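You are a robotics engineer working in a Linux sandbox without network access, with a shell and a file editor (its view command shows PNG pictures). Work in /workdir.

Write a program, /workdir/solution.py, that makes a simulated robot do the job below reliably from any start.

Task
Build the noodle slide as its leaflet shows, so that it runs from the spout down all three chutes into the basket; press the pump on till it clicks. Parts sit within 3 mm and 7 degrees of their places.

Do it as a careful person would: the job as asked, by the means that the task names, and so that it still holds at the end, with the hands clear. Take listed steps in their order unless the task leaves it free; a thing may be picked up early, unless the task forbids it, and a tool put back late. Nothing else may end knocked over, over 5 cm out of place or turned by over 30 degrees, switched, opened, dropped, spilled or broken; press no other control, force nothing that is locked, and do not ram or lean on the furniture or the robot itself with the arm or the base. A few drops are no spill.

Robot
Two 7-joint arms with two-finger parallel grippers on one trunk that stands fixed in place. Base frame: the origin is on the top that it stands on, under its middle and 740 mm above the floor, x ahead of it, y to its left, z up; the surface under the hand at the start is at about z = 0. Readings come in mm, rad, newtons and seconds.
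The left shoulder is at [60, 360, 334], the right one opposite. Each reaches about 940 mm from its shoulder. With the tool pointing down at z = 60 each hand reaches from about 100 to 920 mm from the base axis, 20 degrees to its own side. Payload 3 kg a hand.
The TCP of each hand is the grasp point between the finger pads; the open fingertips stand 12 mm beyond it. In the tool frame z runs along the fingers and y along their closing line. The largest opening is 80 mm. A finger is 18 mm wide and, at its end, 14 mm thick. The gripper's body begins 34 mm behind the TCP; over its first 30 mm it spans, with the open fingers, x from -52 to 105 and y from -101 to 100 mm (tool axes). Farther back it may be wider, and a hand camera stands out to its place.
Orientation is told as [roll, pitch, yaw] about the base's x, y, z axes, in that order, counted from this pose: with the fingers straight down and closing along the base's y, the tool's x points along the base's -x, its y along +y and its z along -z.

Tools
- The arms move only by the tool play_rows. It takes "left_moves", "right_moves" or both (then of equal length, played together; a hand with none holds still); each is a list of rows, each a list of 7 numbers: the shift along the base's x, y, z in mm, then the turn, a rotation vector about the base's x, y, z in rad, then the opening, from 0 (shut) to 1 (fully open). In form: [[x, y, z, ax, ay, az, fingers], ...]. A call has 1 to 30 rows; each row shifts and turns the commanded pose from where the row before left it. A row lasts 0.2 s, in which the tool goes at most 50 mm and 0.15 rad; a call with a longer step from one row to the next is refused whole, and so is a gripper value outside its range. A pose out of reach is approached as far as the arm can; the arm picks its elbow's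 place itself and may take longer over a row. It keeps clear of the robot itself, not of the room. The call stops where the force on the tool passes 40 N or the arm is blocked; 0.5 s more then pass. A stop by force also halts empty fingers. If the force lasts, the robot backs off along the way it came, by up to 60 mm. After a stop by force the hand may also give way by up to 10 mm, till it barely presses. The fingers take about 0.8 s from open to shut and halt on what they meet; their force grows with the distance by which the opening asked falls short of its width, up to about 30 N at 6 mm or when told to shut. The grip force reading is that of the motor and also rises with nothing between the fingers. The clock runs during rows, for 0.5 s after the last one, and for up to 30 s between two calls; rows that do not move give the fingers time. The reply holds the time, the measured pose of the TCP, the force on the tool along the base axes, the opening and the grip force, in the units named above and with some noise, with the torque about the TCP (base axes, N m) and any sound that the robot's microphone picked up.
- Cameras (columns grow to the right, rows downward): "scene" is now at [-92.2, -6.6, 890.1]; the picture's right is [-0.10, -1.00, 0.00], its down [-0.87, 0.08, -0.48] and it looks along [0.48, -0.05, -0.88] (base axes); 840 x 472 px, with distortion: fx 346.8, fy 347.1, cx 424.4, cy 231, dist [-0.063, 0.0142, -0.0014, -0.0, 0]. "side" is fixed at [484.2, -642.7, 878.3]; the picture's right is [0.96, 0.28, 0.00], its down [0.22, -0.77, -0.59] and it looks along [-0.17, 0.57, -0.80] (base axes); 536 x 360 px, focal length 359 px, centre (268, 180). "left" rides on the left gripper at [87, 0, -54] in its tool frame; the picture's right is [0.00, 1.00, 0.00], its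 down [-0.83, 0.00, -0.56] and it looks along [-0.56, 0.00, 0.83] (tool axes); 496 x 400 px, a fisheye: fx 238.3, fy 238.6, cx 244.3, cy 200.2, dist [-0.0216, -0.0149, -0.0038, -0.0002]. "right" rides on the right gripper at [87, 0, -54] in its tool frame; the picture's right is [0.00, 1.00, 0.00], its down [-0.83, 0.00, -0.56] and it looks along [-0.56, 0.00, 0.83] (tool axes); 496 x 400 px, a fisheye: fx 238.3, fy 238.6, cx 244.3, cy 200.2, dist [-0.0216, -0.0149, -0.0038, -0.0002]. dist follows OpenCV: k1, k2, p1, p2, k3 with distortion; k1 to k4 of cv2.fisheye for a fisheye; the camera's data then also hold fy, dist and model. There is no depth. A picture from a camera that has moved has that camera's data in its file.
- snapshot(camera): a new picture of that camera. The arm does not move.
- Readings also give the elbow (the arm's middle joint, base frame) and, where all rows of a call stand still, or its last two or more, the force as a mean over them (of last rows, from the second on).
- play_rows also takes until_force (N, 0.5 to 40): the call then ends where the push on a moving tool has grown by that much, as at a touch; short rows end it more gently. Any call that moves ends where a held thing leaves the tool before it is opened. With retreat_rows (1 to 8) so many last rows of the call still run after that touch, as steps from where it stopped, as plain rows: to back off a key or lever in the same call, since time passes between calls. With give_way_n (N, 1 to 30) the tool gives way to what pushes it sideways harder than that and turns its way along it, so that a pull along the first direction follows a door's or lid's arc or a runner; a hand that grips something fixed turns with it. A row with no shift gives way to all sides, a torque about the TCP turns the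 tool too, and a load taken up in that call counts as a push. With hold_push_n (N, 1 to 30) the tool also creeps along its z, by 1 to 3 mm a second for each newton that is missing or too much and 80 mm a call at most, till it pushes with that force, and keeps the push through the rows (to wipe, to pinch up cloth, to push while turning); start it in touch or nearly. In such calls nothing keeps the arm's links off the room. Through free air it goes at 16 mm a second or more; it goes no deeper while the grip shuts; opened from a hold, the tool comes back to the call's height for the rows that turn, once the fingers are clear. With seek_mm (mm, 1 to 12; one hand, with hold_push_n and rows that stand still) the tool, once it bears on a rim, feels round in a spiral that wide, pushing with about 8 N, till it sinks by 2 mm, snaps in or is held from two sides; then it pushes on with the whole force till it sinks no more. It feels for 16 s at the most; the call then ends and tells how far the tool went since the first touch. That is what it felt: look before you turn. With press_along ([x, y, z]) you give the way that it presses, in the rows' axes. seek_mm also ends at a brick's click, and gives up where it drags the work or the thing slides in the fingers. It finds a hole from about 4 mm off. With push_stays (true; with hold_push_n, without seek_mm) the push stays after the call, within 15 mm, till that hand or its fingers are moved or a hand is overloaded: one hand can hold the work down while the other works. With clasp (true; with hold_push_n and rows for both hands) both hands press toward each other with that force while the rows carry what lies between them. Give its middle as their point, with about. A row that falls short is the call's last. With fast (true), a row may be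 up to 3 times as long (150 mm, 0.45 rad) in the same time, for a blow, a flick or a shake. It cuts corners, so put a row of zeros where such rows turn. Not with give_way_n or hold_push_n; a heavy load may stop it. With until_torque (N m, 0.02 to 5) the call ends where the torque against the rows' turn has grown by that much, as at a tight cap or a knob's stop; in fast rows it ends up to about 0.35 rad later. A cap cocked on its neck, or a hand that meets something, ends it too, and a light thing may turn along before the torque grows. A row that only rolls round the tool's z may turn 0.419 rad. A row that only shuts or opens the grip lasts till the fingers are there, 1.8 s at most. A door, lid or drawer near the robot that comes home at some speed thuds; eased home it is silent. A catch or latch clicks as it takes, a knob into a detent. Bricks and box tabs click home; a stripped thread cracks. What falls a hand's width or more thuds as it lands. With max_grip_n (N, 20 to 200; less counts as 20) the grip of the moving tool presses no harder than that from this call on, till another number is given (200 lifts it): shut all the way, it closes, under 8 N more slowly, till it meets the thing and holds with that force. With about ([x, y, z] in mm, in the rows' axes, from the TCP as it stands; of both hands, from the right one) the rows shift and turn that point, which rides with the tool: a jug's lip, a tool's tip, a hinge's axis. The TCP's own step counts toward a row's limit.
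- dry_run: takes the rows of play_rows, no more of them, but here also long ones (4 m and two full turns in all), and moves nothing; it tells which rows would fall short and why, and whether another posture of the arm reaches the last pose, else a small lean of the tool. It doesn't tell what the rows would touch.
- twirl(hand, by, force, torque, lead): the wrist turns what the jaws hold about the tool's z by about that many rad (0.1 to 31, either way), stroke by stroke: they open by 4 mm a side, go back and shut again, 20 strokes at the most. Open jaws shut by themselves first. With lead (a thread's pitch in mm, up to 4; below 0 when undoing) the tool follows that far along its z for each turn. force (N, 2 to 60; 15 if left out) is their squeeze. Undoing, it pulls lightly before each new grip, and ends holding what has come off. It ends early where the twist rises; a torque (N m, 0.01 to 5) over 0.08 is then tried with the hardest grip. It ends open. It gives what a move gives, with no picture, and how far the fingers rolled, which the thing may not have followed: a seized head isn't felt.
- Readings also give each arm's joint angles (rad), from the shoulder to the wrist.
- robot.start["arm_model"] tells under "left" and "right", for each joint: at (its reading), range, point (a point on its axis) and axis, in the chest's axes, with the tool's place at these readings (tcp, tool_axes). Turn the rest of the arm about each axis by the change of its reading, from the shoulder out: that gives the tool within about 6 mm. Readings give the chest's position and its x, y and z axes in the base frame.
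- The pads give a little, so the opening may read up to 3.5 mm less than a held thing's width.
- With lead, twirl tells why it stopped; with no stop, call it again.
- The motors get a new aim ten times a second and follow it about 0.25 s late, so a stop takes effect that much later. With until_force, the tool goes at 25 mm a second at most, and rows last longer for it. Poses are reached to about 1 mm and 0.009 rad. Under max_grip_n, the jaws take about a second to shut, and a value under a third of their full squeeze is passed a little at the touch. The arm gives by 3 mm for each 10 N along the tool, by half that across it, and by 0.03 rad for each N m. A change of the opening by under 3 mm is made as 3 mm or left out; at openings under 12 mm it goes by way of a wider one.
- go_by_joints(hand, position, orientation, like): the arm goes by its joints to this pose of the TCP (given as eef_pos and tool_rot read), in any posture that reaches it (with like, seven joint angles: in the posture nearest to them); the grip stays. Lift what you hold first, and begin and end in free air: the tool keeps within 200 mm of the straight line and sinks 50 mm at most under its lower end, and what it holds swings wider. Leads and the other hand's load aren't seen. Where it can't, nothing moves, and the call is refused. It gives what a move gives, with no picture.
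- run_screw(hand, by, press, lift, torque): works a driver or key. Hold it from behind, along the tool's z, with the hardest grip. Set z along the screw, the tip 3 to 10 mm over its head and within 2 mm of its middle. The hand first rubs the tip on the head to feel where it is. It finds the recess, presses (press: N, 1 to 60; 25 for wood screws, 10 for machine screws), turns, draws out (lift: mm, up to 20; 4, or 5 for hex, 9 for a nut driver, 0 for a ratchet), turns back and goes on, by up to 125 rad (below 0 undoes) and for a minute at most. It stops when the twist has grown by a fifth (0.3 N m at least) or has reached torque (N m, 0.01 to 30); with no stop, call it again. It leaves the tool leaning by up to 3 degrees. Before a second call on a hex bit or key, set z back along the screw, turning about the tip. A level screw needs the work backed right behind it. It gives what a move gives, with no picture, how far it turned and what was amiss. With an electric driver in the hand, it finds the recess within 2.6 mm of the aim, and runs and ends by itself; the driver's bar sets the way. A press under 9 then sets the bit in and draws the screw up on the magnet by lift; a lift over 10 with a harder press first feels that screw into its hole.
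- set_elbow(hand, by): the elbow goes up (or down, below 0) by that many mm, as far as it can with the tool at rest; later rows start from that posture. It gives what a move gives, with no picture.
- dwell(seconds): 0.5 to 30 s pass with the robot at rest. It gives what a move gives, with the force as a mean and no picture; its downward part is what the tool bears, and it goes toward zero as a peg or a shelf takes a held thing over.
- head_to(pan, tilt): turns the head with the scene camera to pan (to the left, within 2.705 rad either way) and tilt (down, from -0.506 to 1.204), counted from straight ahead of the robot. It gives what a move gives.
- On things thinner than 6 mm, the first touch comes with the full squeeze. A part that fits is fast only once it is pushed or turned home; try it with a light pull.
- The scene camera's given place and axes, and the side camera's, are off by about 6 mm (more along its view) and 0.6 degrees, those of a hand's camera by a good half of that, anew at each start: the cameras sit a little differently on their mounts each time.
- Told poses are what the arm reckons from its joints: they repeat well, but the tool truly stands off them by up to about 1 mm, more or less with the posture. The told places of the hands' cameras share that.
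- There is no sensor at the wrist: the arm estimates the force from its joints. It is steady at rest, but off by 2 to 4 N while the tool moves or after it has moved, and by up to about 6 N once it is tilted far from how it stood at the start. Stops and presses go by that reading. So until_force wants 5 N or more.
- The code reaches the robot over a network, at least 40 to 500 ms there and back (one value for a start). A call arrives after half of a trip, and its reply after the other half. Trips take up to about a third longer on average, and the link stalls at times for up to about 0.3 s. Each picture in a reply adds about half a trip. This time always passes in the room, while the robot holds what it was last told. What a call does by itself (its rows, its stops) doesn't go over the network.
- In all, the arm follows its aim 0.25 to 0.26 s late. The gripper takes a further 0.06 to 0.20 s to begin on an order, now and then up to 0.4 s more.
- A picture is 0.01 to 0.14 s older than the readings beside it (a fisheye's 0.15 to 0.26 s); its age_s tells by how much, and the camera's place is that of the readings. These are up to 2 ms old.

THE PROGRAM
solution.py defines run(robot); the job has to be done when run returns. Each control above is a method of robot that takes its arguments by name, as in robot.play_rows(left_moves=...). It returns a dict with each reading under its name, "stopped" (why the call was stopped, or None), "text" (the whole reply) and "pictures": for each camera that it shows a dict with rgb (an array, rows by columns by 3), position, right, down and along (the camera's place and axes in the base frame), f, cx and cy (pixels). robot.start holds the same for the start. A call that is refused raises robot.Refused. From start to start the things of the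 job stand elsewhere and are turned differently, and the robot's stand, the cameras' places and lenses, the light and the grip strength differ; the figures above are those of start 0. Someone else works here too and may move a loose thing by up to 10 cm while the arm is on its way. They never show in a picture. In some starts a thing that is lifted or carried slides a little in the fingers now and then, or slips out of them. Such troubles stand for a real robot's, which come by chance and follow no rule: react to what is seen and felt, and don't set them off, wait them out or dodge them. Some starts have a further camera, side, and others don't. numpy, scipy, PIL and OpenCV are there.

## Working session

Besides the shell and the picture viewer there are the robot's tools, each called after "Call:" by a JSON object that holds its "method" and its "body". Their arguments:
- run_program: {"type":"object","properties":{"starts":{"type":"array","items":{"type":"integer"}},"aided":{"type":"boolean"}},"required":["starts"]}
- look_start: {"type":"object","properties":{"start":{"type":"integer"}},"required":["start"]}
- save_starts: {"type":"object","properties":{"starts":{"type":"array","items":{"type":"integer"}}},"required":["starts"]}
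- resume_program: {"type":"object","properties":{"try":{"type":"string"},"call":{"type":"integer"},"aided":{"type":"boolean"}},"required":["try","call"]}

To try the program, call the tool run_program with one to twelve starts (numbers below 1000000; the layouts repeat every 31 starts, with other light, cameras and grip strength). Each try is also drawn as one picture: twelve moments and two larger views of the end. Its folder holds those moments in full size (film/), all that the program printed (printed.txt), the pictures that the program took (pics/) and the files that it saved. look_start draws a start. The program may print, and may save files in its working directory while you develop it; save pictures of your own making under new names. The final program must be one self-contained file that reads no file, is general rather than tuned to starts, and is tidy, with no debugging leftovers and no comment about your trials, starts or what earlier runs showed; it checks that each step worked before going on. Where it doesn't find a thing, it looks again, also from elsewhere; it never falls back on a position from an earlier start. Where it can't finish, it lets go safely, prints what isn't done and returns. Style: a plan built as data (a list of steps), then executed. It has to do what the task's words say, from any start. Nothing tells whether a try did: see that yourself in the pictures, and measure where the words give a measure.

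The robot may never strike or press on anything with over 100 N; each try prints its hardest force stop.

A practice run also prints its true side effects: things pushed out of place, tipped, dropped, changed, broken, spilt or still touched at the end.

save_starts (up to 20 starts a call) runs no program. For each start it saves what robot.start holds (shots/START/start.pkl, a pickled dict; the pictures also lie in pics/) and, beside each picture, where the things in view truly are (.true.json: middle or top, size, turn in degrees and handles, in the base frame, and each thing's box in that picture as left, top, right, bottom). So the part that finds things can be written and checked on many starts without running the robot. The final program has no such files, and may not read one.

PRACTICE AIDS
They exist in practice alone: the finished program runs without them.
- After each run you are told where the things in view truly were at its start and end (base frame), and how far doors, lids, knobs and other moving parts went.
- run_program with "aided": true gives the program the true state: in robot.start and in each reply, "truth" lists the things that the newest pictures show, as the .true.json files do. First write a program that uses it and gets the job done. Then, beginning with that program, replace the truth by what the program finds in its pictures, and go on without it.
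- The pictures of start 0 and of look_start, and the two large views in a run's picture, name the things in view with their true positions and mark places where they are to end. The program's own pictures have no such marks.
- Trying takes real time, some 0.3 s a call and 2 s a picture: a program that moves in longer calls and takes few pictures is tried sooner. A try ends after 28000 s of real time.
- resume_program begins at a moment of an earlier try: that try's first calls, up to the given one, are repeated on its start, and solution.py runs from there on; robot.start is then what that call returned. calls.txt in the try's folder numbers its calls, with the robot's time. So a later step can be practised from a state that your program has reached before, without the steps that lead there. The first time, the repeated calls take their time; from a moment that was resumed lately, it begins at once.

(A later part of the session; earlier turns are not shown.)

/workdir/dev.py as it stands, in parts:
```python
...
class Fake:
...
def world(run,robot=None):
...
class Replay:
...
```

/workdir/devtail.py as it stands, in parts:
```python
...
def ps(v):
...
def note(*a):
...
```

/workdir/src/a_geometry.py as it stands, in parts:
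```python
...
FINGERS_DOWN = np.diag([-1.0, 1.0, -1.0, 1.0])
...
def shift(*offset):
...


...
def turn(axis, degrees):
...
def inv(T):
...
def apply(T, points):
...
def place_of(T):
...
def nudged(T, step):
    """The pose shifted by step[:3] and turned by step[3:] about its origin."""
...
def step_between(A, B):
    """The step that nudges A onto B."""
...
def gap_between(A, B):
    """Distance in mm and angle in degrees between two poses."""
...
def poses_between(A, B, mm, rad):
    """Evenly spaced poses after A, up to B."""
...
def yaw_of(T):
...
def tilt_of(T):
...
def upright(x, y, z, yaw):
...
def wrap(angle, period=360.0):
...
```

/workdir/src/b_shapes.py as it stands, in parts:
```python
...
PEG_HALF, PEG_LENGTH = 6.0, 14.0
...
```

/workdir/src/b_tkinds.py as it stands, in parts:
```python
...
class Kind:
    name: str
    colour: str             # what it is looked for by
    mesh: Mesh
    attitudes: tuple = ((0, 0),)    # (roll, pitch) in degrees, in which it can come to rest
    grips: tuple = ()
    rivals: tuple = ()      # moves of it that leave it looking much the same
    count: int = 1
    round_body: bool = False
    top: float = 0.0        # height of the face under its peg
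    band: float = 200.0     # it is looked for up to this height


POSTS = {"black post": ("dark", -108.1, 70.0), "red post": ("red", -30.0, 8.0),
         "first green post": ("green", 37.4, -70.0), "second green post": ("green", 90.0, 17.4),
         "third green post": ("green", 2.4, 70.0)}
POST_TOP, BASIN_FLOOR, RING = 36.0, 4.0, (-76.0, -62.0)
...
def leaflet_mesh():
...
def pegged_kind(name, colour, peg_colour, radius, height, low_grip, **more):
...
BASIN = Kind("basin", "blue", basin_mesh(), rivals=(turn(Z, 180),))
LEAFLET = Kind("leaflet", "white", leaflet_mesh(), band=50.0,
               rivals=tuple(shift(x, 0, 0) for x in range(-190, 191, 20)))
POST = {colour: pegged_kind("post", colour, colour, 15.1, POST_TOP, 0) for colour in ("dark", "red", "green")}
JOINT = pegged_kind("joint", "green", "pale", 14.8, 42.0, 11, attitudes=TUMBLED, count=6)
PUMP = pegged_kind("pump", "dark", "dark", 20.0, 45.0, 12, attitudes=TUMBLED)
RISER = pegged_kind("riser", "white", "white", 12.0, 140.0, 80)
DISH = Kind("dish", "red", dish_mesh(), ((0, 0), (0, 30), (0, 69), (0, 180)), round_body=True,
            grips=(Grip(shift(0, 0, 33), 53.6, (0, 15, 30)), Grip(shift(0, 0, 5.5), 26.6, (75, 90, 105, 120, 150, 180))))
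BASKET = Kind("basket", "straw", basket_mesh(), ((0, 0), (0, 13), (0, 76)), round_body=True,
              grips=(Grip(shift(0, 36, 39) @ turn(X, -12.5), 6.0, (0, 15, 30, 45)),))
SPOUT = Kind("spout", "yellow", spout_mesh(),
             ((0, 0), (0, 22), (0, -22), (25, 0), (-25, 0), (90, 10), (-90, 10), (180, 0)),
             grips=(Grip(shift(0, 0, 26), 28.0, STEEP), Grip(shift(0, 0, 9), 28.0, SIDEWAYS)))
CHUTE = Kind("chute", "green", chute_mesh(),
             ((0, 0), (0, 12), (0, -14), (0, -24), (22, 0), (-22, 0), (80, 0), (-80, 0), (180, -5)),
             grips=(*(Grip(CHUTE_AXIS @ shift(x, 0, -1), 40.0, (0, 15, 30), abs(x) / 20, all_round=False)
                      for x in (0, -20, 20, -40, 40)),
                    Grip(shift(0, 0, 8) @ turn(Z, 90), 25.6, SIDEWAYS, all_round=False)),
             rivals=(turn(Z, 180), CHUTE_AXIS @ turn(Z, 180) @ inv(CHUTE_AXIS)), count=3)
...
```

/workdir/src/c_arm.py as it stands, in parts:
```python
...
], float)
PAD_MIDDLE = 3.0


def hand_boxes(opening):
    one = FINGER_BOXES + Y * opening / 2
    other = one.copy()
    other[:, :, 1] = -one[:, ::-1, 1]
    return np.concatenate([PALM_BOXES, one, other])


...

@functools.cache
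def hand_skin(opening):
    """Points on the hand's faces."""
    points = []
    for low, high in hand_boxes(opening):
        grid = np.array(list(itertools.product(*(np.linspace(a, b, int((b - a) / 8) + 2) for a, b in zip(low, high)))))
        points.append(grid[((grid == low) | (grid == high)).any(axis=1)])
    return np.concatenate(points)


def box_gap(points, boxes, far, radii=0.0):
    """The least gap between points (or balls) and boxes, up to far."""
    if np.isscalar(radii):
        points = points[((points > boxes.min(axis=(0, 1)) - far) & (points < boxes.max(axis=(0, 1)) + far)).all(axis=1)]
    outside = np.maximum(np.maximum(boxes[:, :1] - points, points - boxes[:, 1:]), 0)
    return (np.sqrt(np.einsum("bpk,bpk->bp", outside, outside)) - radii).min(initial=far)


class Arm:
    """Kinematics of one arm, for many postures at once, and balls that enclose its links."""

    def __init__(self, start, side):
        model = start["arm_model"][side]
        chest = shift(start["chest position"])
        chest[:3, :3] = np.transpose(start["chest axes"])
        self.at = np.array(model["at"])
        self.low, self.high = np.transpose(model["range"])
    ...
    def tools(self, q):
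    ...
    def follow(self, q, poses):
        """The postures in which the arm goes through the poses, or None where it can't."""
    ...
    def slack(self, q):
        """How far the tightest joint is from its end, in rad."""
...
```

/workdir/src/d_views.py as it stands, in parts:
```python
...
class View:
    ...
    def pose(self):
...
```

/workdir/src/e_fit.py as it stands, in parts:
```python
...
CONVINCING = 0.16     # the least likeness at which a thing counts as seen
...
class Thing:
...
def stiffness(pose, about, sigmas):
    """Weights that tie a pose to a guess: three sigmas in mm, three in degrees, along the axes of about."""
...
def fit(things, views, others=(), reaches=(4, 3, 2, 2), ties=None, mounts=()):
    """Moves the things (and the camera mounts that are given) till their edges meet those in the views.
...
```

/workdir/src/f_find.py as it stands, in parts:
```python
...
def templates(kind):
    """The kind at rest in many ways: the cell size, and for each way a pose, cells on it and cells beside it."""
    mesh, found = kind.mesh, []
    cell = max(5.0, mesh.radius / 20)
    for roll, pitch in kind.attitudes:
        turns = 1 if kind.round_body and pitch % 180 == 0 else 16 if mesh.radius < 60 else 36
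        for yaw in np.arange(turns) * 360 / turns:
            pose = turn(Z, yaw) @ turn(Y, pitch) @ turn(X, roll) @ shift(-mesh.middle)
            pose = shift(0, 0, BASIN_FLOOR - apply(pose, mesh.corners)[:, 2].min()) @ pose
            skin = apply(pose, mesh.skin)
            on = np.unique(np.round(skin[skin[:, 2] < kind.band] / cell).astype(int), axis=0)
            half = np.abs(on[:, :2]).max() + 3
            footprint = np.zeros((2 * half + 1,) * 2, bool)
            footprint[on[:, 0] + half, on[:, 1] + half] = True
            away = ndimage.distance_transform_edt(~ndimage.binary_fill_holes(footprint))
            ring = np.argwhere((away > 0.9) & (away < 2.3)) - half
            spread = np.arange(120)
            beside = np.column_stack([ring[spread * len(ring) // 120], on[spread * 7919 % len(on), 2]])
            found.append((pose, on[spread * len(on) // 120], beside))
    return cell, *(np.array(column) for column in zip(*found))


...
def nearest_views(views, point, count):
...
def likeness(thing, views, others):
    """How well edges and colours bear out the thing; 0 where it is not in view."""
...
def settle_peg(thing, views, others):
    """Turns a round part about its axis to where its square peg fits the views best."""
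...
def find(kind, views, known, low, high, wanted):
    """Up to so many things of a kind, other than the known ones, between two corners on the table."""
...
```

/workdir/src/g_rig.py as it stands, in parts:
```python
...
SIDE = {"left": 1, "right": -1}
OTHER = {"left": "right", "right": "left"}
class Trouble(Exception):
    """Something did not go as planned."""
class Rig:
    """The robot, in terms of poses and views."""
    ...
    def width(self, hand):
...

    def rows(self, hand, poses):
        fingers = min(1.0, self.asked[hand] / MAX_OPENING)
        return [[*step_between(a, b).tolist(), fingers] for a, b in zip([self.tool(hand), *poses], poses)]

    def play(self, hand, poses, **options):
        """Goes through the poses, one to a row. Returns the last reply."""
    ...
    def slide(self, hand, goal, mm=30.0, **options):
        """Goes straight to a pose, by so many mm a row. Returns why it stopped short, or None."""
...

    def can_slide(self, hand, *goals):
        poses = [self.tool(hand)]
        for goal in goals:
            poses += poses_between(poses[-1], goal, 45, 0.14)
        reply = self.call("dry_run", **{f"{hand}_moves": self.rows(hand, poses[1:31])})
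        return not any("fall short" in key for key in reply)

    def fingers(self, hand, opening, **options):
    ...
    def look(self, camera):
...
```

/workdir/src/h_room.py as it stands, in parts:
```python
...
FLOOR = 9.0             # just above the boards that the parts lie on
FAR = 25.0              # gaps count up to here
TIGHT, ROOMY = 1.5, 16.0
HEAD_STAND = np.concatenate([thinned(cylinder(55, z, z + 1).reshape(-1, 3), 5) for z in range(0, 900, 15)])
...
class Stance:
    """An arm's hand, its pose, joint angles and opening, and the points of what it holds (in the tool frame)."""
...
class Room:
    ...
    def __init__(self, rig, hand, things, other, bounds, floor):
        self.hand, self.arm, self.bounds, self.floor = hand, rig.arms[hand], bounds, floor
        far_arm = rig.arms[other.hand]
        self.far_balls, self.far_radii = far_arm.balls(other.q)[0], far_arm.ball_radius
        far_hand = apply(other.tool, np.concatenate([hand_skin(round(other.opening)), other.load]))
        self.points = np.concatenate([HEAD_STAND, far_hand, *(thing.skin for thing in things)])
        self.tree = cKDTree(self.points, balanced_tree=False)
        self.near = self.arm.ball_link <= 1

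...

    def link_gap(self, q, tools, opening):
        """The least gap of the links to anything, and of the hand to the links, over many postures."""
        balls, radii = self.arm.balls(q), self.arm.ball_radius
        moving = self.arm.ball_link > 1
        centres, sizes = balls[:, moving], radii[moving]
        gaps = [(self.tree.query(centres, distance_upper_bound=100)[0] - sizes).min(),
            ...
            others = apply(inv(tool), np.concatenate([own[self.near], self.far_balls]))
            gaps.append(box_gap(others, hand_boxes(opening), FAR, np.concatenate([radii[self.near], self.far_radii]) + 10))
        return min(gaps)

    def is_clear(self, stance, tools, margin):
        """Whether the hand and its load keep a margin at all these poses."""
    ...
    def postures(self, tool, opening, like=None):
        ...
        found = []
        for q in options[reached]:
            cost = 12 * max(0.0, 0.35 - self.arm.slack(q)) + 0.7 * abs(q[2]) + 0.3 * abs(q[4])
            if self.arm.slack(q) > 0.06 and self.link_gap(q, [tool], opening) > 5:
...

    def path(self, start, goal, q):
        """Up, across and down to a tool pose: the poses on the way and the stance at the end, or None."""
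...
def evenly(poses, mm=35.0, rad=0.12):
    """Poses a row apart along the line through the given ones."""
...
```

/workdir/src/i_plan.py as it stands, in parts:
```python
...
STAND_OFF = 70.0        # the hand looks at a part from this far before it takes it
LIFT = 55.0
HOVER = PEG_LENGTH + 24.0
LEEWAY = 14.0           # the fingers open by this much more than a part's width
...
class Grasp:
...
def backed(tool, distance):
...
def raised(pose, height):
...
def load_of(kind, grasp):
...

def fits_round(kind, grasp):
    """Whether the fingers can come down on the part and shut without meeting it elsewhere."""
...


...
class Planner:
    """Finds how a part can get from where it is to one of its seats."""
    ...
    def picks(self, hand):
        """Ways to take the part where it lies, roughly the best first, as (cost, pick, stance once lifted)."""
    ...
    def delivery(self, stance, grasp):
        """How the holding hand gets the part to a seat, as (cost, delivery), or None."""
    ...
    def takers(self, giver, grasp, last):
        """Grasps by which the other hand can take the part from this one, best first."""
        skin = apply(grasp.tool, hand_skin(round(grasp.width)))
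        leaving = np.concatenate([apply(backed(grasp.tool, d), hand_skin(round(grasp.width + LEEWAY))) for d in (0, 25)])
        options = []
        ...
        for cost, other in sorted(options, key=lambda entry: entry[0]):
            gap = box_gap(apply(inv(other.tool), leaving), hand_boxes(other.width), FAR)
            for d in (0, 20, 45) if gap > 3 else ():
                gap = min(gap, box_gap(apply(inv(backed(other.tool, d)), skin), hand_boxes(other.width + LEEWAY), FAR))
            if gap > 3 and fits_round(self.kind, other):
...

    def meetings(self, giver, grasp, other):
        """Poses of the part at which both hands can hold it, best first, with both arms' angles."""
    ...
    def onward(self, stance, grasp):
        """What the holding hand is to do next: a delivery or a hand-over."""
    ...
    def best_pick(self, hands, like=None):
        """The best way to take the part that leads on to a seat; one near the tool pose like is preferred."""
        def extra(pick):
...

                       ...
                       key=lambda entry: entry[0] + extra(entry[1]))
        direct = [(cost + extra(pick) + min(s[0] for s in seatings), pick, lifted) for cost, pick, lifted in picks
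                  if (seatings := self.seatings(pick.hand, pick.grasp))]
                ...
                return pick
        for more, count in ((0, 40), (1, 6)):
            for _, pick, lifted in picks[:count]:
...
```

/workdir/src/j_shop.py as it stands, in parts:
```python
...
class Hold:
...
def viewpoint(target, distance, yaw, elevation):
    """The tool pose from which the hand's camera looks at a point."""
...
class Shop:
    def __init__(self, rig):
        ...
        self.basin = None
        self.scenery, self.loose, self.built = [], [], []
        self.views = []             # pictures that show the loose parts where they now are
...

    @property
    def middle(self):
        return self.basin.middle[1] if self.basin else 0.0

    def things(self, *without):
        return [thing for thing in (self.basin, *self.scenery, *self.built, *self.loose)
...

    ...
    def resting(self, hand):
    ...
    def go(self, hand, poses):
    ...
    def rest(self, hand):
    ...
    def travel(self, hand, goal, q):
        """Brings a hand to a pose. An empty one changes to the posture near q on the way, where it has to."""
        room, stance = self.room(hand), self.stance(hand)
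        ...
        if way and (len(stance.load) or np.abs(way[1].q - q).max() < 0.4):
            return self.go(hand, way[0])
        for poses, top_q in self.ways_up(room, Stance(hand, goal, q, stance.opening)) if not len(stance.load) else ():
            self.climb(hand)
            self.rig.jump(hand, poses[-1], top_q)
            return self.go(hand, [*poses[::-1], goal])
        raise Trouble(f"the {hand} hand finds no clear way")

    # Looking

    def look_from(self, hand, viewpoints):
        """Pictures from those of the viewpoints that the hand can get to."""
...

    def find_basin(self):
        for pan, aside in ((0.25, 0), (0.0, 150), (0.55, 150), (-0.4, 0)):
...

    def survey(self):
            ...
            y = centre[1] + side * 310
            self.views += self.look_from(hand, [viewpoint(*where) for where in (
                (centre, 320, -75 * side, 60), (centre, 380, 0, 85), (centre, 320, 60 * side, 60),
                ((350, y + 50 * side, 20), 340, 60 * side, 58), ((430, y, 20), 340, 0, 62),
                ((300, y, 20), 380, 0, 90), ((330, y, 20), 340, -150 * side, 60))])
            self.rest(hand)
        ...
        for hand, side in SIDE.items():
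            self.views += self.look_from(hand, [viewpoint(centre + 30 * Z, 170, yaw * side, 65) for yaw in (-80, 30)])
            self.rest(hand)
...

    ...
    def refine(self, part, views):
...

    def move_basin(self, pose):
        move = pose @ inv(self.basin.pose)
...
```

```bash
cd /workdir && export OMP_NUM_THREADS=1 && python - <<'E'
from dev import *
for r in ('009_start5','009_start11'):
  shop=world(r)
  print(ps(shop.scenery[0].pose),shop.scenery[0].middle)
for s in tools.SURVEYS: print(s,ps(world(s).scenery[0].pose))
E
```

```text
(462.6 86.3 0.0 y85.9 t0.0) [483.17  84.82 134.99]
(470.6 -1.3 -0.0 y91.8 t0.1) [491.42  -0.57 134.95]Traceback (most recent call last):
  File "<stdin>", line 5, in <module>
  File "/workdir/dev.py", line 57, in world
    for c in M: shop.rig.mounts[c][:]=M[c]
                ~~~~~~~~~~~~~~~^^^
KeyError: 'side'
```

```bash
cd /workdir && export OMP_NUM_THREADS=1 && python - <<'E'
p='src/b_tkinds.py';s=open(p).read()
s=s.replace("""    band: float = 200.0     # it is looked for up to this height
""","""    band: float = 200.0     # it is looked for up to this height
    yaws: tuple = ()        # the ways it can face, if not all
""")
s=s.replace("""leaflet_mesh(), band=50.0,
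""","""leaflet_mesh(), band=50.0, yaws=tuple(range(-120, -59, 4)),
""")
open(p,'w').write(s)
p='src/f_find.py';s=open(p).read()
s=s.replace("for yaw in np.arange(turns) * 360 / turns:","for yaw in kind.yaws or np.arange(turns) * 360 / turns:")
open(p,'w').write(s)
p='dev.py';s=open(p).read()
s=s.replace("for c in M: shop","for c in shop.rig.mounts: shop")
open(p,'w').write(s)
E
cat > t12.py <<'E'
from dev import *
import dev
dev.DEBUG=True
for r in sys.argv[1:]:
    R=Replay(r);rig=Rig(R);V=[]
    shop=world(r,R);rig=shop.rig
    for n,k,rep in R.log:
        if n=='snapshot':
            rig.robot=Fake();rig.robot.pic=rep['pictures'][k['camera']];V.append(rig.look(k['camera']))
        elif not isinstance(rep,str) and n!='dry_run': rig.state.update(rep)
    y=shop.middle
    F=find(LEAFLET,V[1:],[shop.basin],(500,y-250),(750,y+250),1);print([ps(f.pose) for f in F])
E
python t12.py 009_start5 009_start11
```

```text
    leaflet 0.18 0.62 [631.  49. 135.] 2
['(651.1 47.7 -0.0 y-94.5 t0.0)']
    leaflet 0.2 0.67 [640.   5. 135.] 3
['(660.6 5.6 -0.0 y-88.1 t0.0)']
```

```bash
cd /workdir && export OMP_NUM_THREADS=1 && python - <<'E'
p='src/b_tkinds.py';s=open(p).read()
s=s.replace("""POST = {colour: pegged_kind("post", colour, colour, 15.1, POST_TOP, 0) for colour in ("dark", "red", "green")}
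""","")
open(p,'w').write(s)
p='src/j_shop.py';s=open(p).read()
a=s.index("    def look_from(");b=s.index("    def find_basin(")
s=s[:a]+'''    def look_from(self, hand, *viewpoints):
        """Pictures from the viewpoints, or from near them, as far as the hand can get there."""
        views = []
        for target, distance, yaw, elevation in viewpoints:
            room, stance = self.room(hand), self.stance(hand)
            for swing in (0, 20, -20, 40, -40, 70, -70):
                tool = viewpoint(target, distance, yaw + swing, elevation)
                postures = room.postures(tool, stance.opening, stance.q)
                if postures and room.is_clear(stance, [tool], ROOMY) and self.travel(hand, tool, postures[0][1]):
                    views.append(self.rig.look(hand))
                    break
        return views

'''+s[b:]
s=s.replace('''        """Brings a hand to a pose. An empty one changes to the posture near q on the way, where it has to."""''','''        """Brings a hand to a pose, if there is a clear way. An empty one takes up the posture q on the way."""''')
s=s.replace('''            return self.go(hand, way[0])
''','''            self.go(hand, way[0])
            return True
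''')
s=s.replace('''            return self.go(hand, [*poses[::-1], goal])
        raise Trouble(f"the {hand} hand finds no clear way")
''','''            self.go(hand, [*poses[::-1], goal])
            return True
        return False
''')
s=s.replace('''self.look_from(hand, [viewpoint(*where) for where in (
                (centre, 320, -75 * side, 60), (centre, 380, 0, 85), (centre, 320, 60 * side, 60),
                ((350, y + 50 * side, 20), 340, 60 * side, 58), ((430, y, 20), 340, 0, 62),
                ((300, y, 20), 380, 0, 90), ((330, y, 20), 340, -150 * side, 60))])''','''self.look_from(
                hand, (centre, 320, -75 * side, 60), (centre + 60 * X, 380, 0, 75), (centre, 320, 50 * side, 60),
                ((350, y + 50 * side, 20), 340, 60 * side, 58), ((430, y, 20), 340, 0, 62),
                ((300, y, 20), 380, 0, 90), ((330, y, 20), 340, -150 * side, 60))''')
s=s.replace("self.look_from(hand, [viewpoint(centre + 30 * Z, 170, yaw * side, 65) for yaw in (-80, 30)])","self.look_from(hand, *((centre + 30 * Z, 170, yaw * side, 65) for yaw in (-80, 30)))")
s=s.replace("self.scenery, self.loose, self.built = [], [], []","self.scenery, self.loose = [], []\n        self.stacks = {site: [] for site in (*POSTS, \"ring\")}")
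s=s.replace('''    def things(self, *without):''','''    @property
    def built(self):
        return [part for stack in self.stacks.values() for part in stack]

    def things(self, *without):''')
a=s.index("    def move_basin(")
s=s[:a]+'''    def sight_basin(self, view):
        """Follows the basin, and what is built on it, to where the view shows it."""
        seen = Thing(BASIN, self.basin.pose)
        guess = upright(*place_of(seen.pose)[:2], 0, yaw_of(seen.pose))
        others = self.things(self.basin)
        fit([seen], [view], others, (8, 5, 3, 2, 2), {seen: (guess, stiffness(guess, guess, [20, 20, 0.7, 0.15, 0.15, 10]))})
        score = likeness(seen, [view], others)
        note("   basin seen", inv(self.basin.pose) @ seen.pose, score)  #DEV
        if score < CONVINCING:
            raise Trouble("the basin is not where it was")
        move = seen.pose @ inv(self.basin.pose)
        for thing in (self.basin, *self.built):
            thing.pose = move @ thing.pose

    def sight_loose(self, part, view):
        """Follows a loose part to where the view shows it."""
        others, before = self.things(part), part.pose
        seen = Thing(part.kind, before)
        fit([seen], [view], others, (8, 5, 3, 2), {seen: (before, stiffness(before, before, [3] * 3 + [5] * 3))})
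        score = likeness(seen, [view], others)
        note("   loose seen", inv(before) @ seen.pose, score)  #DEV
        if score < CONVINCING or np.linalg.norm(seen.middle - part.middle) > 4:
            raise Trouble(f"the {part.kind.name} is not where it was")
        self.refine(part, [view, *nearest_views(self.views, part.middle, 5)])

    def sight_held(self, view):
        """Finds how the part now sits in the fingers."""
        hold, tool = self.hold, self.rig.tool(self.hold.hand)
        part, others = hold.part, self.things(hold.part)
        part.pose = before = tool @ inv(hold.grasp.tool)
        for reaches in ((10, 6, 4, 3), (2, 2)):
            fit([part], [view], others, reaches, {part: (part.pose, stiffness(part.pose, tool, [2, 0.5, 2, 1, 3, 3]))})
            if part.kind.top and len(reaches) > 2:
                settle_peg(part, [view], others)
        score = likeness(part, [view], others)
        note("   held seen", inv(tool) @ part.pose @ inv(before) @ tool, score)  #DEV
        hold.grasp = Grasp(inv(part.pose) @ tool, hold.grasp.width, hold.grasp.cost)
        return score > CONVINCING

    def seats(self, step):
        """The poses in which the step's part is in its place."""
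        if step.site == "ring":
            return [self.basin.pose @ shift(*RING, BASIN_FLOOR) @ turn(Z, yaw) for yaw in range(0, 360, 30)]
        stack = self.stacks[step.site]
        top = stack[-1].pose @ shift(0, 0, stack[-1].kind.top) if stack else self.basin.pose @ shift(*POSTS[step.site][1:], POST_TOP)
        return [top @ turn(Z, heading) for heading in step.headings]
'''
open(p,'w').write(s)
E
cat > src/k_work.py <<'E'


# ---------------------------------------------------------------------------
# Taking, passing and fitting parts
# ---------------------------------------------------------------------------

@dataclass
class Step:
    kind: Kind
    site: str
    headings: tuple = (0, 90, 180, 270)     # degrees from the basin's x axis that the part may face
    clicks: bool = False


class Builder:
    def __init__(self, shop):
        self.shop, self.rig = shop, shop.rig

    def planner(self, part, step):
        return Planner(self.shop, part, self.shop.seats(step))

    def travel(self, hand, goal, q):
        if not self.shop.travel(hand, goal, q):
            raise Trouble(f"the {hand} hand finds no clear way")

    def choose(self, step):
        parts = [part for part in self.shop.loose if part.kind is step.kind]
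        for part in sorted(parts, key=lambda part: tilt_of(part.pose) // 10 * 1000 + np.linalg.norm(part.middle - self.shop.basin.middle)):
            pick = self.planner(part, step).best_pick(SIDE)
            if pick:
                return part, pick
        raise Trouble(f"no {step.kind.name} can be taken")

    def grip(self, hand, part, grasp):
        """Goes in from the stand-off and shuts the fingers on the part."""
        tool = part.pose @ grasp.tool
        self.rig.slide(hand, backed(tool, STAND_OFF - 10))
        stopped = self.rig.slide(hand, tool, 5, until_force=10)
        if stopped:
            raise Trouble(f"the fingers met something on their way to the {part.kind.name}")
        self.rig.fingers(hand, 0)
        note("   gripped", part.kind.name, self.rig.width(hand), inv(tool) @ self.rig.tool(hand), self.rig.force(hand))  #DEV
        if abs(self.rig.width(hand) - grasp.width + 1) > 4:
            raise Trouble(f"the fingers missed the {part.kind.name}")

    def take(self, step):
        part, pick = self.choose(step)
        hand = pick.hand
        self.shop.rest(OTHER[hand])
        for _ in range(3):
            note("pick", hand, part.pose, part.pose @ pick.grasp.tool, pick.grasp.lean)  #DEV
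            before, planned = part.pose, part.pose @ pick.grasp.tool
            self.rig.fingers(hand, pick.grasp.width + LEEWAY)
            self.travel(hand, backed(planned, STAND_OFF), pick.q)
            self.shop.sight_loose(part, self.rig.look(hand))
            pick = self.planner(part, step).best_pick([hand], planned)
            if pick is None:
                raise Trouble(f"the {part.kind.name} can't be taken")
            if gap_between(part.pose @ pick.grasp.tool, planned)[1] < 20:
                break
        self.travel(hand, backed(part.pose @ pick.grasp.tool, STAND_OFF), pick.q)
        self.grip(hand, part, pick.grasp)
        self.shop.loose.remove(part)
        self.shop.hold = Hold(hand, part, Grasp(inv(part.pose) @ self.rig.tool(hand), pick.grasp.width, 0))
        self.rig.slide(hand, raised(self.rig.tool(hand), LIFT), 5, until_force=15)
        self.check_hold()

    def check_hold(self):
        hold = self.shop.hold
        view = self.rig.look(hold.hand)
        if not self.shop.sight_held(view):
            raise Trouble(f"the {hold.part.kind.name} is not in the fingers as it should be")
        return view

    def let_go(self, hand, width):
        self.rig.fingers(hand, width + LEEWAY)

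    def hand_over(self, plan):
        hold, taker = self.shop.hold, plan.taker.hand
        giver, part = hold.hand, hold.part
        self.shop.rest(taker)
        self.travel(giver, plan.meeting @ hold.grasp.tool, plan.giver_q)
        self.rig.fingers(taker, plan.taker.grasp.width + LEEWAY)
        self.travel(taker, backed(plan.meeting @ plan.taker.grasp.tool, STAND_OFF), plan.taker.q)
        before = self.rig.tool(giver) @ inv(hold.grasp.tool)
        self.shop.sight_held(self.rig.look(giver), self.rig.look(taker))
        spin = yaw_of(inv(before) @ part.pose) if part.kind.round_body else 0
        grasp = Grasp(turn(Z, -spin) @ plan.taker.grasp.tool, plan.taker.grasp.width, 0)
        self.grip(taker, part, grasp)
        self.let_go(giver, hold.grasp.width)
        self.shop.hold = Hold(taker, part, Grasp(inv(part.pose) @ self.rig.tool(taker), grasp.width, 0))
        self.rig.slide(giver, backed(self.rig.tool(giver), STAND_OFF), 10)
        self.shop.travel(giver, (resting := self.shop.resting(giver)).tool, resting.q) or self.shop.rest(giver)
        self.check_hold()

    def bring(self, step):
        """Gets the held part over its place."""
        for _ in range(4):
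            hold = self.shop.hold
            plan = self.planner(hold.part, step).onward(self.shop.stance(hold.hand), hold.grasp)
            if plan is None:
                break
            if isinstance(plan, Delivery):
                note("deliver", hold.hand, plan.seat @ hold.grasp.tool)  #DEV
                self.travel(hold.hand, raised(plan.seat @ hold.grasp.tool, HOVER), plan.q)
                self.shop.sight_basin(self.check_hold())
                return min(self.shop.seats(step), key=lambda seat: gap_between(seat, hold.part.pose)[1])
            note("hand over", plan.meeting @ hold.grasp.tool, plan.meeting @ plan.taker.grasp.tool)  #DEV
            self.hand_over(plan)
        raise Trouble(f"the {step.kind.name} can't be brought to its place")

    def height_over(self, seat):
        hold = self.shop.hold
        return (self.rig.tool(hold.hand) @ inv(hold.grasp.tool))[2, 3] - seat[2, 3]

    def lower(self, step, seat):
        hold = self.shop.hold
        hand, tool = hold.hand, seat @ hold.grasp.tool
        self.rig.slide(hand, raised(tool, PEG_LENGTH + 4), 10)
        self.rig.settle(hand, raised(tool, PEG_LENGTH + 2))
        self.rig.slide(hand, raised(tool, -3), 1.0, until_force=7)
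        note("   lowered", self.height_over(seat), inv(tool) @ self.rig.tool(hand), self.rig.force(hand))  #DEV

    def release(self, step, seat):
        hold = self.shop.hold
        hand, part = hold.hand, hold.part
        self.let_go(hand, hold.grasp.width)
        self.shop.hold = None
        self.rig.slide(hand, raised(self.rig.tool(hand), STAND_OFF), 10)
        part.pose = seat
        self.shop.stacks[step.site].append(part)
        view = self.rig.look(hand)
        self.shop.sight_basin(view)
        seat, others = part.pose, self.shop.things(part)
        fit([part], [view], others, (6, 4, 3, 2, 2), {part: (seat, stiffness(seat, seat, [0.5, 0.5, 3, 1, 1, 3]))})
        note("   placed", inv(seat) @ part.pose, likeness(part, [view], others))  #DEV
        part.pose = upright(*place_of(part.pose)[:2], seat[2, 3], yaw_of(self.shop.basin.pose) + wrap(yaw_of(part.pose) - yaw_of(self.shop.basin.pose), 90 if part.kind.top else 360))

    def carry_out(self, step):
        self.take(step)
        seat = self.bring(step)
        self.lower(step, seat)
        self.release(step, seat)
E
python - <<'E'
p='/workdir/src/j_shop.py';s=open(p).read()
s=s.replace("def sight_held(self, view):","def sight_held(self, *views):")
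a=s.index("def sight_held");b=s.index("def seats")
s=s[:a]+s[a:b].replace("[view]","views")+s[b:]
open(p,'w').write(s)
p='/workdir/src/g_rig.py';s=open(p).read()
s=s.replace('''    def rows(self''','''    def force(self, hand):
        return np.array(self.state[f"{hand}_wrist_force"])

    def rows(self''')
s=s.replace('''    def can_slide(''','''    def settle(self, hand, goal):
        """Goes to a pose close by, and corrects what it misses it by."""
        for _ in range(4):
            self.play(hand, [goal, goal])
            distance, angle = gap_between(self.tool(hand), goal)
            if distance < 0.6 and angle < 0.4:
                break

    def can_slide(''')
open(p,'w').write(s)
E
cat > t13.py <<'E'
from dev import *
for r in eval(sys.argv[1]):
    shop=world(r);B=Builder(shop);line=str(r)
    steps=[Step(DISH,'red post'),Step(BASKET,'ring'),Step(PUMP,'black post')]
    for n,(site,h) in enumerate((('first green post',180),('second green post',-90),('third green post',0))):
        steps+=[Step(JOINT,site)]*(n+1)+[Step(CHUTE,site,(h,))]
    steps+=[Step(RISER,'black post'),Step(SPOUT,'black post',(0,))]
    for st in steps:
        t0=time.process_time()
        try:
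            part,pick=B.choose(st);pl=B.planner(part,st)
            line+=' %s:%s%.0f/%.0f'%(st.kind.name[:2],pick.hand[0],tilt_of(part.pose@pick.grasp.tool@FINGERS_DOWN),pick.grasp.lean)
        except Trouble as e:
            line+=' %s:FAIL'%st.kind.name[:2];part=[p for p in shop.loose if p.kind is st.kind][0]
        dt=time.process_time()-t0
        if dt>3: line+='(%.0fs)'%dt
        shop.loose.remove(part);part.pose=shop.seats(st)[0];shop.stacks[st.site].append(part)
    print(line,flush=True)
E
time timeout 550 python t13.py "[30,0]"
```

```text
30 di:r0/0(5s) ba:r12/12(19s) pu:FAIL(3s) jo:l0/0(8s) ch:r5/5 jo:l0/0(6s) jo:l15/15(6s) ch:r5/5 jo:l15/15(7s) jo:l30/30(6s) jo:FAIL(16s) ch:r5/5 ri:r0/0(4s) sp:l15/15(3s)
0 di:l0/0(8s) ba:r12/12(14s) pu:r15/90 jo:l0/0(7s) ch:r5/5(3s) jo:l0/0(8s) jo:l15/15(5s) ch:r5/5 jo:l15/15(5s) jo:r15/15 jo:l17/105 ch:l22/105 ri:r0/0(4s) sp:l0/0(3s)
real	2m38.606s
user	2m36.858s
sys	0m1.712s
```

```bash
cd /workdir && export OMP_NUM_THREADS=1 && cat > t14.py <<'E'
from dev import *
import cProfile,pstats
shop=world(30);B=Builder(shop)
print(ARMS['left'].low,ARMS['left'].high)
for t in shop.things(): print(t.kind.name,ps(t.pose))
st=Step(JOINT,'first green post')
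part=[p for p in shop.loose if p.kind is JOINT][0];pl=B.planner(part,st)
for h in SIDE:
    for c,p,l in sorted(itertools.islice(pl.picks(h),60),key=lambda e:e[0])[:4]:
        print(h,round(c,1),ps(part.pose@p.grasp.tool),p.q,[(round(s[0],1)) for s in pl.seatings(h,p.grasp)])
pr=cProfile.Profile();pr.enable();B.choose(Step(BASKET,'ring'));B.choose(st);pr.disable()
pstats.Stats(pr).sort_stats('tottime').print_stats(10)
E
python t14.py | cut -c1-170
```

```text
[-2.86 -1.73 -2.86  0.1  -2.86 -0.58 -3.65] [2.86 1.73 2.86 3.04 2.86 3.12 2.08]
basin (373.2 -27.8 0.0 y-90.3 t0.0)
leaflet (657.3 55.0 -1.6 y-81.7 t0.1)
chute (188.9 157.0 8.6 y-176.9 t0.0)
chute (359.1 254.9 7.2 y-90.6 t0.0)
chute (436.4 267.5 7.7 y-87.2 t0.0)
joint (269.2 -426.3 9.0 y166.0 t0.0)
joint (205.3 -186.8 14.8 y96.7 t89.9)
joint (198.3 -391.6 8.7 y-127.0 t0.0)
joint (205.2 -448.7 8.8 y160.0 t0.0)
joint (368.4 -262.3 7.5 y63.0 t0.0)
joint (220.1 -322.0 8.0 y-60.0 t0.0)
basket (443.2 -256.5 7.0 y-93.0 t0.0)
riser (444.2 -426.9 8.9 y-93.0 t0.0)
dish (520.6 -380.0 1.4 y3.0 t0.0)
pump (398.8 -383.4 28.8 y-140.0 t91.3)
spout (413.0 424.5 7.3 y2.0 t0.0)
left 2.4 (268.5 -425.9 43.9 y151.0 t15.0) [ 1.13  1.04  0.37  1.11 -0.65  0.93 -1.98] [np.float64(0.1), np.float64(0.1), np.float64(0.5), np.float64(0.3)]
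left 2.5 (269.6 -425.6 43.9 y-119.0 t15.0) [ 0.89  1.1   0.6   1.14 -0.43  0.86 -0.67] [np.float64(0.3), np.float64(1.0), np.float64(0.1), np.float64(0.3)]
left 3.0 (269.8 -425.8 43.9 y-134.0 t15.0) [ 0.91  1.16  0.62  1.01 -0.39  0.98 -0.98] [np.float64(0.3), np.float64(0.1), np.float64(0.3)]
left 3.0 (269.0 -425.6 43.9 y106.0 t15.0) [ 0.98  1.    0.47  1.28 -0.57  0.72 -2.84] [np.float64(0.3), np.float64(0.0), np.float64(0.3), np.float64(0.0)]
right 6.5 (268.6 -426.7 43.9 y31.0 t15.0) [-2.36  0.44  2.02  2.96  2.36 -0.28 -3.28] [np.float64(1.0), np.float64(0.0), np.float64(2.4)]
right 6.6 (270.7 -426.7 43.6 y-14.0 t30.0) [-0.28 -0.05 -0.01  2.82 -0.03  0.9  -0.02] [np.float64(0.2), np.float64(1.4), np.float64(1.4), np.float64(0.2)]
right 6.7 (270.5 -427.0 43.6 y151.0 t30.0) [-0.39 -0.06  0.02  2.82  0.09  0.9  -3.08] [np.float64(0.5), np.float64(0.9), np.float64(0.3)]
right 6.7 (270.5 -427.0 43.6 y-29.0 t30.0) [-0.39 -0.06  0.02  2.82  0.09  0.9   0.06] [np.float64(0.1), np.float64(1.2), np.float64(0.3)]
         5958217 function calls (5944190 primitive calls) in 26.730 seconds

   Ordered by: internal time
   List reduced from 242 to 10 due to restriction <10>

   ncalls  tottime  percall  cumtime  percall filename:lineno(function)
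   256713    7.089    0.000    7.089    0.000 {method 'reduce' of 'numpy.ufunc' objects}
     9474    6.445    0.001   18.908    0.002 /workdir/src/h_room.py:35(hand_gap)
    15980    5.061    0.000    8.036    0.001 /workdir/src/c_arm.py:50(box_gap)
     4489    1.289    0.000    4.734    0.001 /workdir/src/c_arm.py:113(solve)
    15980    0.837    0.000    0.837    0.000 {built-in method numpy._core._multiarray_umath.c_einsum}
     5458    0.802    0.000    1.609    0.000 /workdir/src/h_room.py:43(link_gap)
    23789    0.593    0.000    0.691    0.000 /workdir/src/c_arm.py:99(links)
```

```bash
cd /workdir && export OMP_NUM_THREADS=1 && python - <<'E'
p='src/c_arm.py';s=open(p).read()
a=s.index("def box_gap(");b=s.index("class Arm:")
s=s[:a]+'''def box_distances(points, boxes):
    """How far each point is from the nearest box."""
    points = np.ascontiguousarray(points.T)
    outside = np.maximum(np.maximum(boxes[:, 0, :, None] - points, points - boxes[:, 1, :, None]), 0)
    return np.sqrt((outside * outside).sum(axis=1).min(axis=0))


class Cloud:
    """Points, kept in small clusters so that those near a hand are quickly found."""

    def __init__(self, points):
        self.tree = cKDTree(points)
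        self.clusters = points[np.pad(self.tree.indices, (0, -len(points) % 24), "edge")].reshape(-1, 24, 3)
        self.centres = self.clusters.mean(axis=1)
        self.radii = np.linalg.norm(self.clusters - self.centres[:, None], axis=2).max(axis=1)

    def gap(self, tool, opening):
        """The gap to a hand, up to FAR."""
        axes, place, boxes = tool[:3, :3], place_of(tool), hand_boxes(opening)
        near = box_distances((self.centres - place) @ axes, HAND_EXTENT) - self.radii < FAR
        distances, radii = box_distances((self.centres[near] - place) @ axes, boxes), self.radii[near]
        points = self.clusters[near][distances - radii < (distances + radii).min(initial=FAR)].reshape(-1, 3)
        return box_distances((points - place) @ axes, boxes).min(initial=FAR)


'''+s[b:]
s=s.replace("PAD_MIDDLE = 3.0\n","HAND_EXTENT = np.array([[[-52, -102, -250], [112, 102, 12]]], float)\nPAD_MIDDLE = 3.0\nFAR = 25.0              # gaps count up to here\n")
s=s.replace("def hand_boxes(","@functools.lru_cache\ndef hand_boxes(")
open(p,'w').write(s)

p='src/h_room.py';s=open(p).read()
s=s.replace("FAR = 25.0              # gaps count up to here\n","")
a=s.index("        self.points = np.concatenate([HEAD");b=s.index("    def link_gap")
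s=s[:a]+'''        cloud = Cloud(np.concatenate([HEAD_STAND, far_hand, *(thing.skin for thing in things)]))
        self.tree, self.hand_gap = cloud.tree, cloud.gap
        self.near = self.arm.ball_link <= 1

'''+s[b:]
s=s.replace("gaps.append(box_gap(others, hand_boxes(opening), FAR, np.concatenate([radii[self.near], self.far_radii]) + 10))",
"gaps.append((box_distances(others, hand_boxes(opening)) - np.concatenate([radii[self.near], self.far_radii])).min() - 10)")
s=s.replace("cost = 12 * max(0.0, 0.35 - self.arm.slack(q)) + 0.7 * abs(q[2]) + 0.3 * abs(q[4])",
"cost = 12 * max(0.0, 0.27 - self.arm.slack(q)) + 0.7 * abs(q[2]) + 0.3 * abs(q[4]) + 2 * max(0.0, 1.8 - q[3])")
open(p,'w').write(s)

p='src/i_plan.py';s=open(p).read()
a=s.index("def fits_round(");b=s.index("@dataclass\nclass Pick")
s=s[:a]+'''@functools.cache
def cloud_of(kind):
    return Cloud(kind.mesh.skin)


def fits_round(kind, grasp):
    """Whether the fingers can come down on the part and shut without meeting it elsewhere."""
    gap = cloud_of(kind).gap
    return (gap(grasp.tool, grasp.width + 4) > 0.3
            and all(gap(backed(grasp.tool, d), grasp.width + LEEWAY) > 2 for d in (0, 15, 30)))


'''+s[b:]
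s=s.replace("skin = apply(grasp.tool, hand_skin(round(grasp.width)))","holding = Cloud(apply(grasp.tool, hand_skin(round(grasp.width))))")
s=s.replace("leaving = np.concatenate([apply(backed(grasp.tool, d), hand_skin(round(grasp.width + LEEWAY))) for d in (0, 25)])","leaving = Cloud(np.concatenate([apply(backed(grasp.tool, d), hand_skin(round(grasp.width + LEEWAY))) for d in (0, 25)]))")
s=s.replace("gap = box_gap(apply(inv(other.tool), leaving), hand_boxes(other.width), FAR)","gap = leaving.gap(other.tool, other.width)")
s=s.replace("gap = min(gap, box_gap(apply(inv(backed(other.tool, d)), skin), hand_boxes(other.width + LEEWAY), FAR))","gap = min(gap, holding.gap(backed(other.tool, d), other.width + LEEWAY))")
a=s.index("        direct = [(cost + extra");b=s.index("        for more, count in")
s=s[:a]+'''        least, best = np.inf, None
        for cost, pick, lifted in picks:
            cost += extra(pick)
            if cost > least - 0.5:
                break
            found = self.delivery(lifted, pick.grasp)
            if found and cost + found[0] < least:
                least, best = cost + found[0], pick
        if best:
            return best
'''+s[b:]
open(p,'w').write(s)
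E
python t14.py | cut -c1-170 | tail -28;  time timeout 550 python t13.py "[30,0]"
```

```text
pump (398.8 -383.4 28.8 y-140.0 t91.3)
spout (413.0 424.5 7.3 y2.0 t0.0)
left 4.2 (268.5 -425.9 43.9 y151.0 t15.0) [ 1.13  1.04  0.37  1.11 -0.65  0.93 -1.98] [np.float64(0.1), np.float64(0.1), np.float64(0.4), np.float64(0.3)]
left 4.2 (269.6 -425.6 43.9 y-119.0 t15.0) [ 0.89  1.1   0.6   1.14 -0.43  0.86 -0.67] [np.float64(0.3), np.float64(1.0), np.float64(0.1), np.float64(0.3)]
left 4.5 (269.0 -425.6 43.9 y106.0 t15.0) [ 0.98  1.    0.47  1.28 -0.57  0.72 -2.84] [np.float64(0.3), np.float64(0.0), np.float64(0.3), np.float64(0.0)]
left 5.0 (268.5 -426.1 43.9 y166.0 t15.0) [ 0.98  1.24  0.82  0.93 -1.1   1.21 -1.64] [np.float64(0.1), np.float64(0.2), np.float64(1.1), np.float64(0.3)]
right 5.5 (268.6 -426.7 43.9 y31.0 t15.0) [-2.36  0.44  2.02  2.96  2.36 -0.28 -3.28] [np.float64(0.3), np.float64(0.0), np.float64(1.4)]
right 5.6 (270.7 -426.7 43.6 y-14.0 t30.0) [-0.28 -0.05 -0.01  2.82 -0.03  0.9  -0.02] [np.float64(0.2), np.float64(0.5), np.float64(0.6), np.float64(0.2)]
right 5.7 (270.5 -427.0 43.6 y151.0 t30.0) [-0.39 -0.06  0.02  2.82  0.09  0.9  -3.08] [np.float64(0.1), np.float64(0.7), np.float64(0.3)]
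right 5.7 (270.5 -427.0 43.6 y-29.0 t30.0) [-0.39 -0.06  0.02  2.82  0.09  0.9   0.06] [np.float64(0.1), np.float64(0.5), np.float64(0.3)]
         2110837 function calls (2096830 primitive calls) in 3.322 seconds

   Ordered by: internal time
   List reduced from 255 to 10 due to restriction <10>

   ncalls  tottime  percall  cumtime  percall filename:lineno(function)
    12093    0.591    0.000    0.718    0.000 /workdir/src/c_arm.py:53(box_distances)
     1591    0.416    0.000    1.565    0.001 /workdir/src/c_arm.py:133(solve)
    97699    0.211    0.000    0.211    0.000 {method 'reduce' of 'numpy.ufunc' objects}
     7611    0.183    0.000    0.214    0.000 /workdir/src/c_arm.py:119(links)
     3648    0.180    0.000    0.896    0.000 /workdir/src/c_arm.py:69(gap)
     1104    0.101    0.000    0.236    0.000 /workdir/src/h_room.py:34(link_gap)
      208    0.094    0.000    0.094    0.000 {method 'argsort' of 'numpy.ndarray' objects}


30 di:r0/0 ba:r12/12 pu:FAIL jo:l0/0 ch:r5/5 jo:l0/0 jo:l15/15 ch:r5/5 jo:l15/15(3s) jo:l30/30(4s) jo:FAIL(9s) ch:l5/5 ri:r0/0 sp:l0/0
0 di:l0/0 ba:r12/12 pu:r15/90 jo:l0/0 ch:r5/5 jo:l0/0 jo:r15/15 ch:l5/5 jo:l15/15 jo:r15/15 jo:l17/105 ch:l22/105 ri:r0/0 sp:l15/15
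real	0m47.127s
user	0m46.704s
sys	0m0.340s
```

```bash
cd /workdir && export OMP_NUM_THREADS=1 && cat > t15.py <<'E'
from dev import *
STEPS=[Step(DISH,'red post'),Step(BASKET,'ring'),Step(PUMP,'black post')]
for n,(site,h) in enumerate((('first green post',180),('second green post',-90),('third green post',0))):
    STEPS+=[Step(JOINT,site)]*(n+1)+[Step(CHUTE,site,(h,))]
STEPS+=[Step(RISER,'black post'),Step(SPOUT,'black post',(0,))]
def upto(r,k):
    shop=world(r);B=Builder(shop)
    for st in STEPS[:k]:
        part=min([p for p in shop.loose if p.kind is st.kind],key=lambda part: tilt_of(part.pose) // 10 * 1000 + np.linalg.norm(part.middle - shop.basin.middle))
        shop.loose.remove(part);part.pose=shop.seats(st)[0];shop.stacks[st.site].append(part)
    return shop,B,STEPS[k]
if __name__=='__main__':
  shop,B,st=upto(eval(sys.argv[1]),int(sys.argv[2]))
  for part in [p for p in shop.loose if p.kind is st.kind]:
    print(ps(part.pose),part.middle);pl=B.planner(part,st)
    for h in SIDE:
        P=sorted(itertools.islice(pl.picks(h),60),key=lambda e:e[0]);print(h,len(P))
        for c,p,l in P[:int(sys.argv[3]) if len(sys.argv)>3 else 5]:
            T=pl.takers(h,p.grasp,True)
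            print(' ',round(c,1),ps(part.pose@p.grasp.tool),'lean %.0f'%p.grasp.lean,p.grasp.tool[:3,3].round(),'takers',len(T),[len(pl.meetings(h,p.grasp,o)) for o in T[:3]],pl.hand_over(l,p.grasp) is not None)
E
python t15.py 30 2; python t15.py 30 10
```

```text
(398.8 -383.4 28.8 y-140.0 t91.3) [ 375.86 -401.9    28.14]
left 0
right 6
  3.4 (388.3 -391.9 31.1 y-141.1 t31.3) lean 60 [-3.  0. 14.] takers 0 [] False
  3.4 (388.3 -391.9 31.1 y38.9 t31.3) lean 60 [-3.  0. 14.] takers 0 [] False
  5.2 (387.5 -394.6 34.7 y35.0 t34.4) lean 60 [-6.  2. 16.] takers 0 [] False
  5.6 (385.4 -392.0 34.7 y-137.2 t34.4) lean 60 [-6. -2. 16.] takers 0 [] False
  6.2 (385.4 -392.0 34.7 y42.8 t34.4) lean 60 [-6. -2. 16.] takers 0 [] False
(205.3 -186.8 14.8 y96.7 t89.9) [ 207.64 -158.93   14.87]
left 2
  2.7 (206.0 -178.2 23.4 y-94.8 t15.1) lean 105 [-8.  2.  9.] takers 8 [102, 121, 122] False
  2.7 (206.0 -178.2 23.4 y85.2 t15.1) lean 105 [-8.  2.  9.] takers 8 [121, 118, 121] False
right 0
```

```bash
cd /workdir && export OMP_NUM_THREADS=1 && cat > t16.py <<'E'
from t15 import *
shop,B,st=upto(30,10)
part=[p for p in shop.loose if p.kind is st.kind][0];self=B.planner(part,st)
c,p,stance=sorted(itertools.islice(self.picks('left'),60),key=lambda e:e[0])[0]
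grasp=p.grasp;giver='left';taker='right'
for other in self.takers(giver,grasp,True)[:2]:
    print('other',other.lean,other.tool[:3,3])
    for meeting, giver_q, taker_q in self.meetings(giver, grasp, other)[:8]:
        giving, taking = meeting @ grasp.tool, meeting @ other.tool
        held = Stance(giver, giving, giver_q, grasp.width, stance.load)
        room = self.shop.room(taker, without=self.part, other=Stance(giver, giving, giver_q, grasp.width))
        coming = room.arm.follow(taker_q, [backed(taking, d) for d in (35, STAND_OFF, STAND_OFF + 40)])
        way=self.rooms[giver].path(stance, giving, giver_q)
        taken = Stance(taker, taking, taker_q, other.width, load_of(self.kind, other))
        print(giving[:3,3].round(),giving[:3,2],taking[:3,2],round(room.link_gap(taker_q, [taking], other.width)),self.rooms[giver].is_clear(held, [giving], FAR - 1),self.rooms[taker].is_clear(Stance(taker, taking, taker_q), [taking], FAR - 1),coming is not None,way is not None,self.delivery(taken,other) is not None)
E
python t16.py
```

```text
other 0.0 [ 0.  0. 35.]
[300. 142. 230.] [-0.84 -0.48  0.26] [ 0.  0. -1.] 44 True True True False True
[400. -28. 230.] [ 0.   -0.97  0.26] [ 0.  0. -1.] 65 True True True False True
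[400. 142. 230.] [-0.84 -0.48  0.26] [ 0.  0. -1.] 43 False True True False True
[400. 142. 230.] [-0.49 -0.84 -0.24] [ 0.24  0.42 -0.87] 65 True True True False True
[400. -28. 230.] [-0.84 -0.48  0.26] [ 0.  0. -1.] 27 False True True False True
[300. 142. 230.] [-0.84 -0.49 -0.24] [ 0.42  0.24 -0.87] 50 True True True False True
[400. 142. 230.] [-0.48 -0.84  0.26] [ 0.  0. -1.] 65 True True True False True
[400. -28. 230.] [-0.48 -0.84  0.26] [ 0.  0. -1.] 64 True True True False True
other 0.0 [ 0.  0. 35.]
[300. 142. 230.] [-0.84 -0.48  0.26] [ 0.  0. -1.] 37 True True True False True
[400. -28. 230.] [ 0.   -0.97  0.26] [ 0.  0. -1.] 65 True True True False True
[400. 142. 230.] [-0.84 -0.48  0.26] [ 0.  0. -1.] 36 False True True False True
[400. 142. 230.] [-0.49 -0.84 -0.24] [ 0.24  0.42 -0.87] 65 True True True False True
[400. -28. 230.] [-0.84 -0.48  0.26] [ 0.  0. -1.] 19 False True True False True
[400. 142. 230.] [-0.48 -0.84  0.26] [ 0.  0. -1.] 65 True True True False True
[400. -28. 230.] [-0.48 -0.84  0.26] [ 0.  0. -1.] 57 True True True False True
[ 400. -198.  230.] [ 0.84 -0.49 -0.24] [-0.42  0.24 -0.87] 65 True True True False True
```

```bash
cd /workdir && export OMP_NUM_THREADS=1 && cat >> t16.py <<'E'
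def dbg(self, start, goal, q):
    for lift in (0, 120, 250):
        height = min(start.tool[2, 3], goal[2, 3]) + lift
        heights = [max(height, start.tool[2, 3]), max(height, goal[2, 3])]
        up, over = (shift(0, 0, z - pose[2, 3]) @ pose for z, pose in zip(heights, (start.tool, goal)))
        rise, sink = poses_between(start.tool, up, 35, 1), poses_between(over, goal, 35, 1)
        rising, sinking = self.arm.follow(start.q, rise), self.arm.follow(q, [*sink[::-1], over])
        if rising is None or sinking is None:
            print(' ',lift,'rise',rising is None);continue
        arc = self.arm.tools(np.linspace(rising[-1], sinking[-1], 8))
        arc = [nudged(pose, step_between(arc[0], up) * (1 - t) + step_between(arc[-1], over) * t) for pose, t in zip(arc, np.linspace(0, 1, 8))]
        across = evenly([up, *arc[1:-1], over])
        poses = rise + across + sink
        postures = self.arm.follow(start.q, poses)
        print(' ',lift,self.is_clear(start,across,ROOMY),self.is_clear(start,rise+sink,TIGHT),postures is not None and self.link_gap(postures[::2], poses[::2], start.opening))
print(stance.q)
for meeting, giver_q, taker_q in self.meetings(giver, grasp, other)[:3]:
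    print(giver_q);dbg(self.rooms[giver],stance,meeting@grasp.tool,giver_q)
E
python t16.py | tail -13
```

```text
[ 0.84  0.61  0.51  1.96 -0.47  0.95 -0.01]
[0.01 0.45 0.19 2.33 0.81 2.05 0.33]
  0 False True -22.581392072054573
  120 False True -14.790391483925703
  250 True True -15.877226134074284
[0.27 0.33 0.2  2.54 2.06 1.65 0.21]
  0 False True -19.956917938488132
  120 False True -14.790391483925703
  250 True True -15.877226134074284
[-0.08  0.64  0.25  1.99  0.8   2.14  0.49]
  0 False False -28.270843934687747
  120 False False -28.270277793747987
  250 True False -28.263712563943866
```

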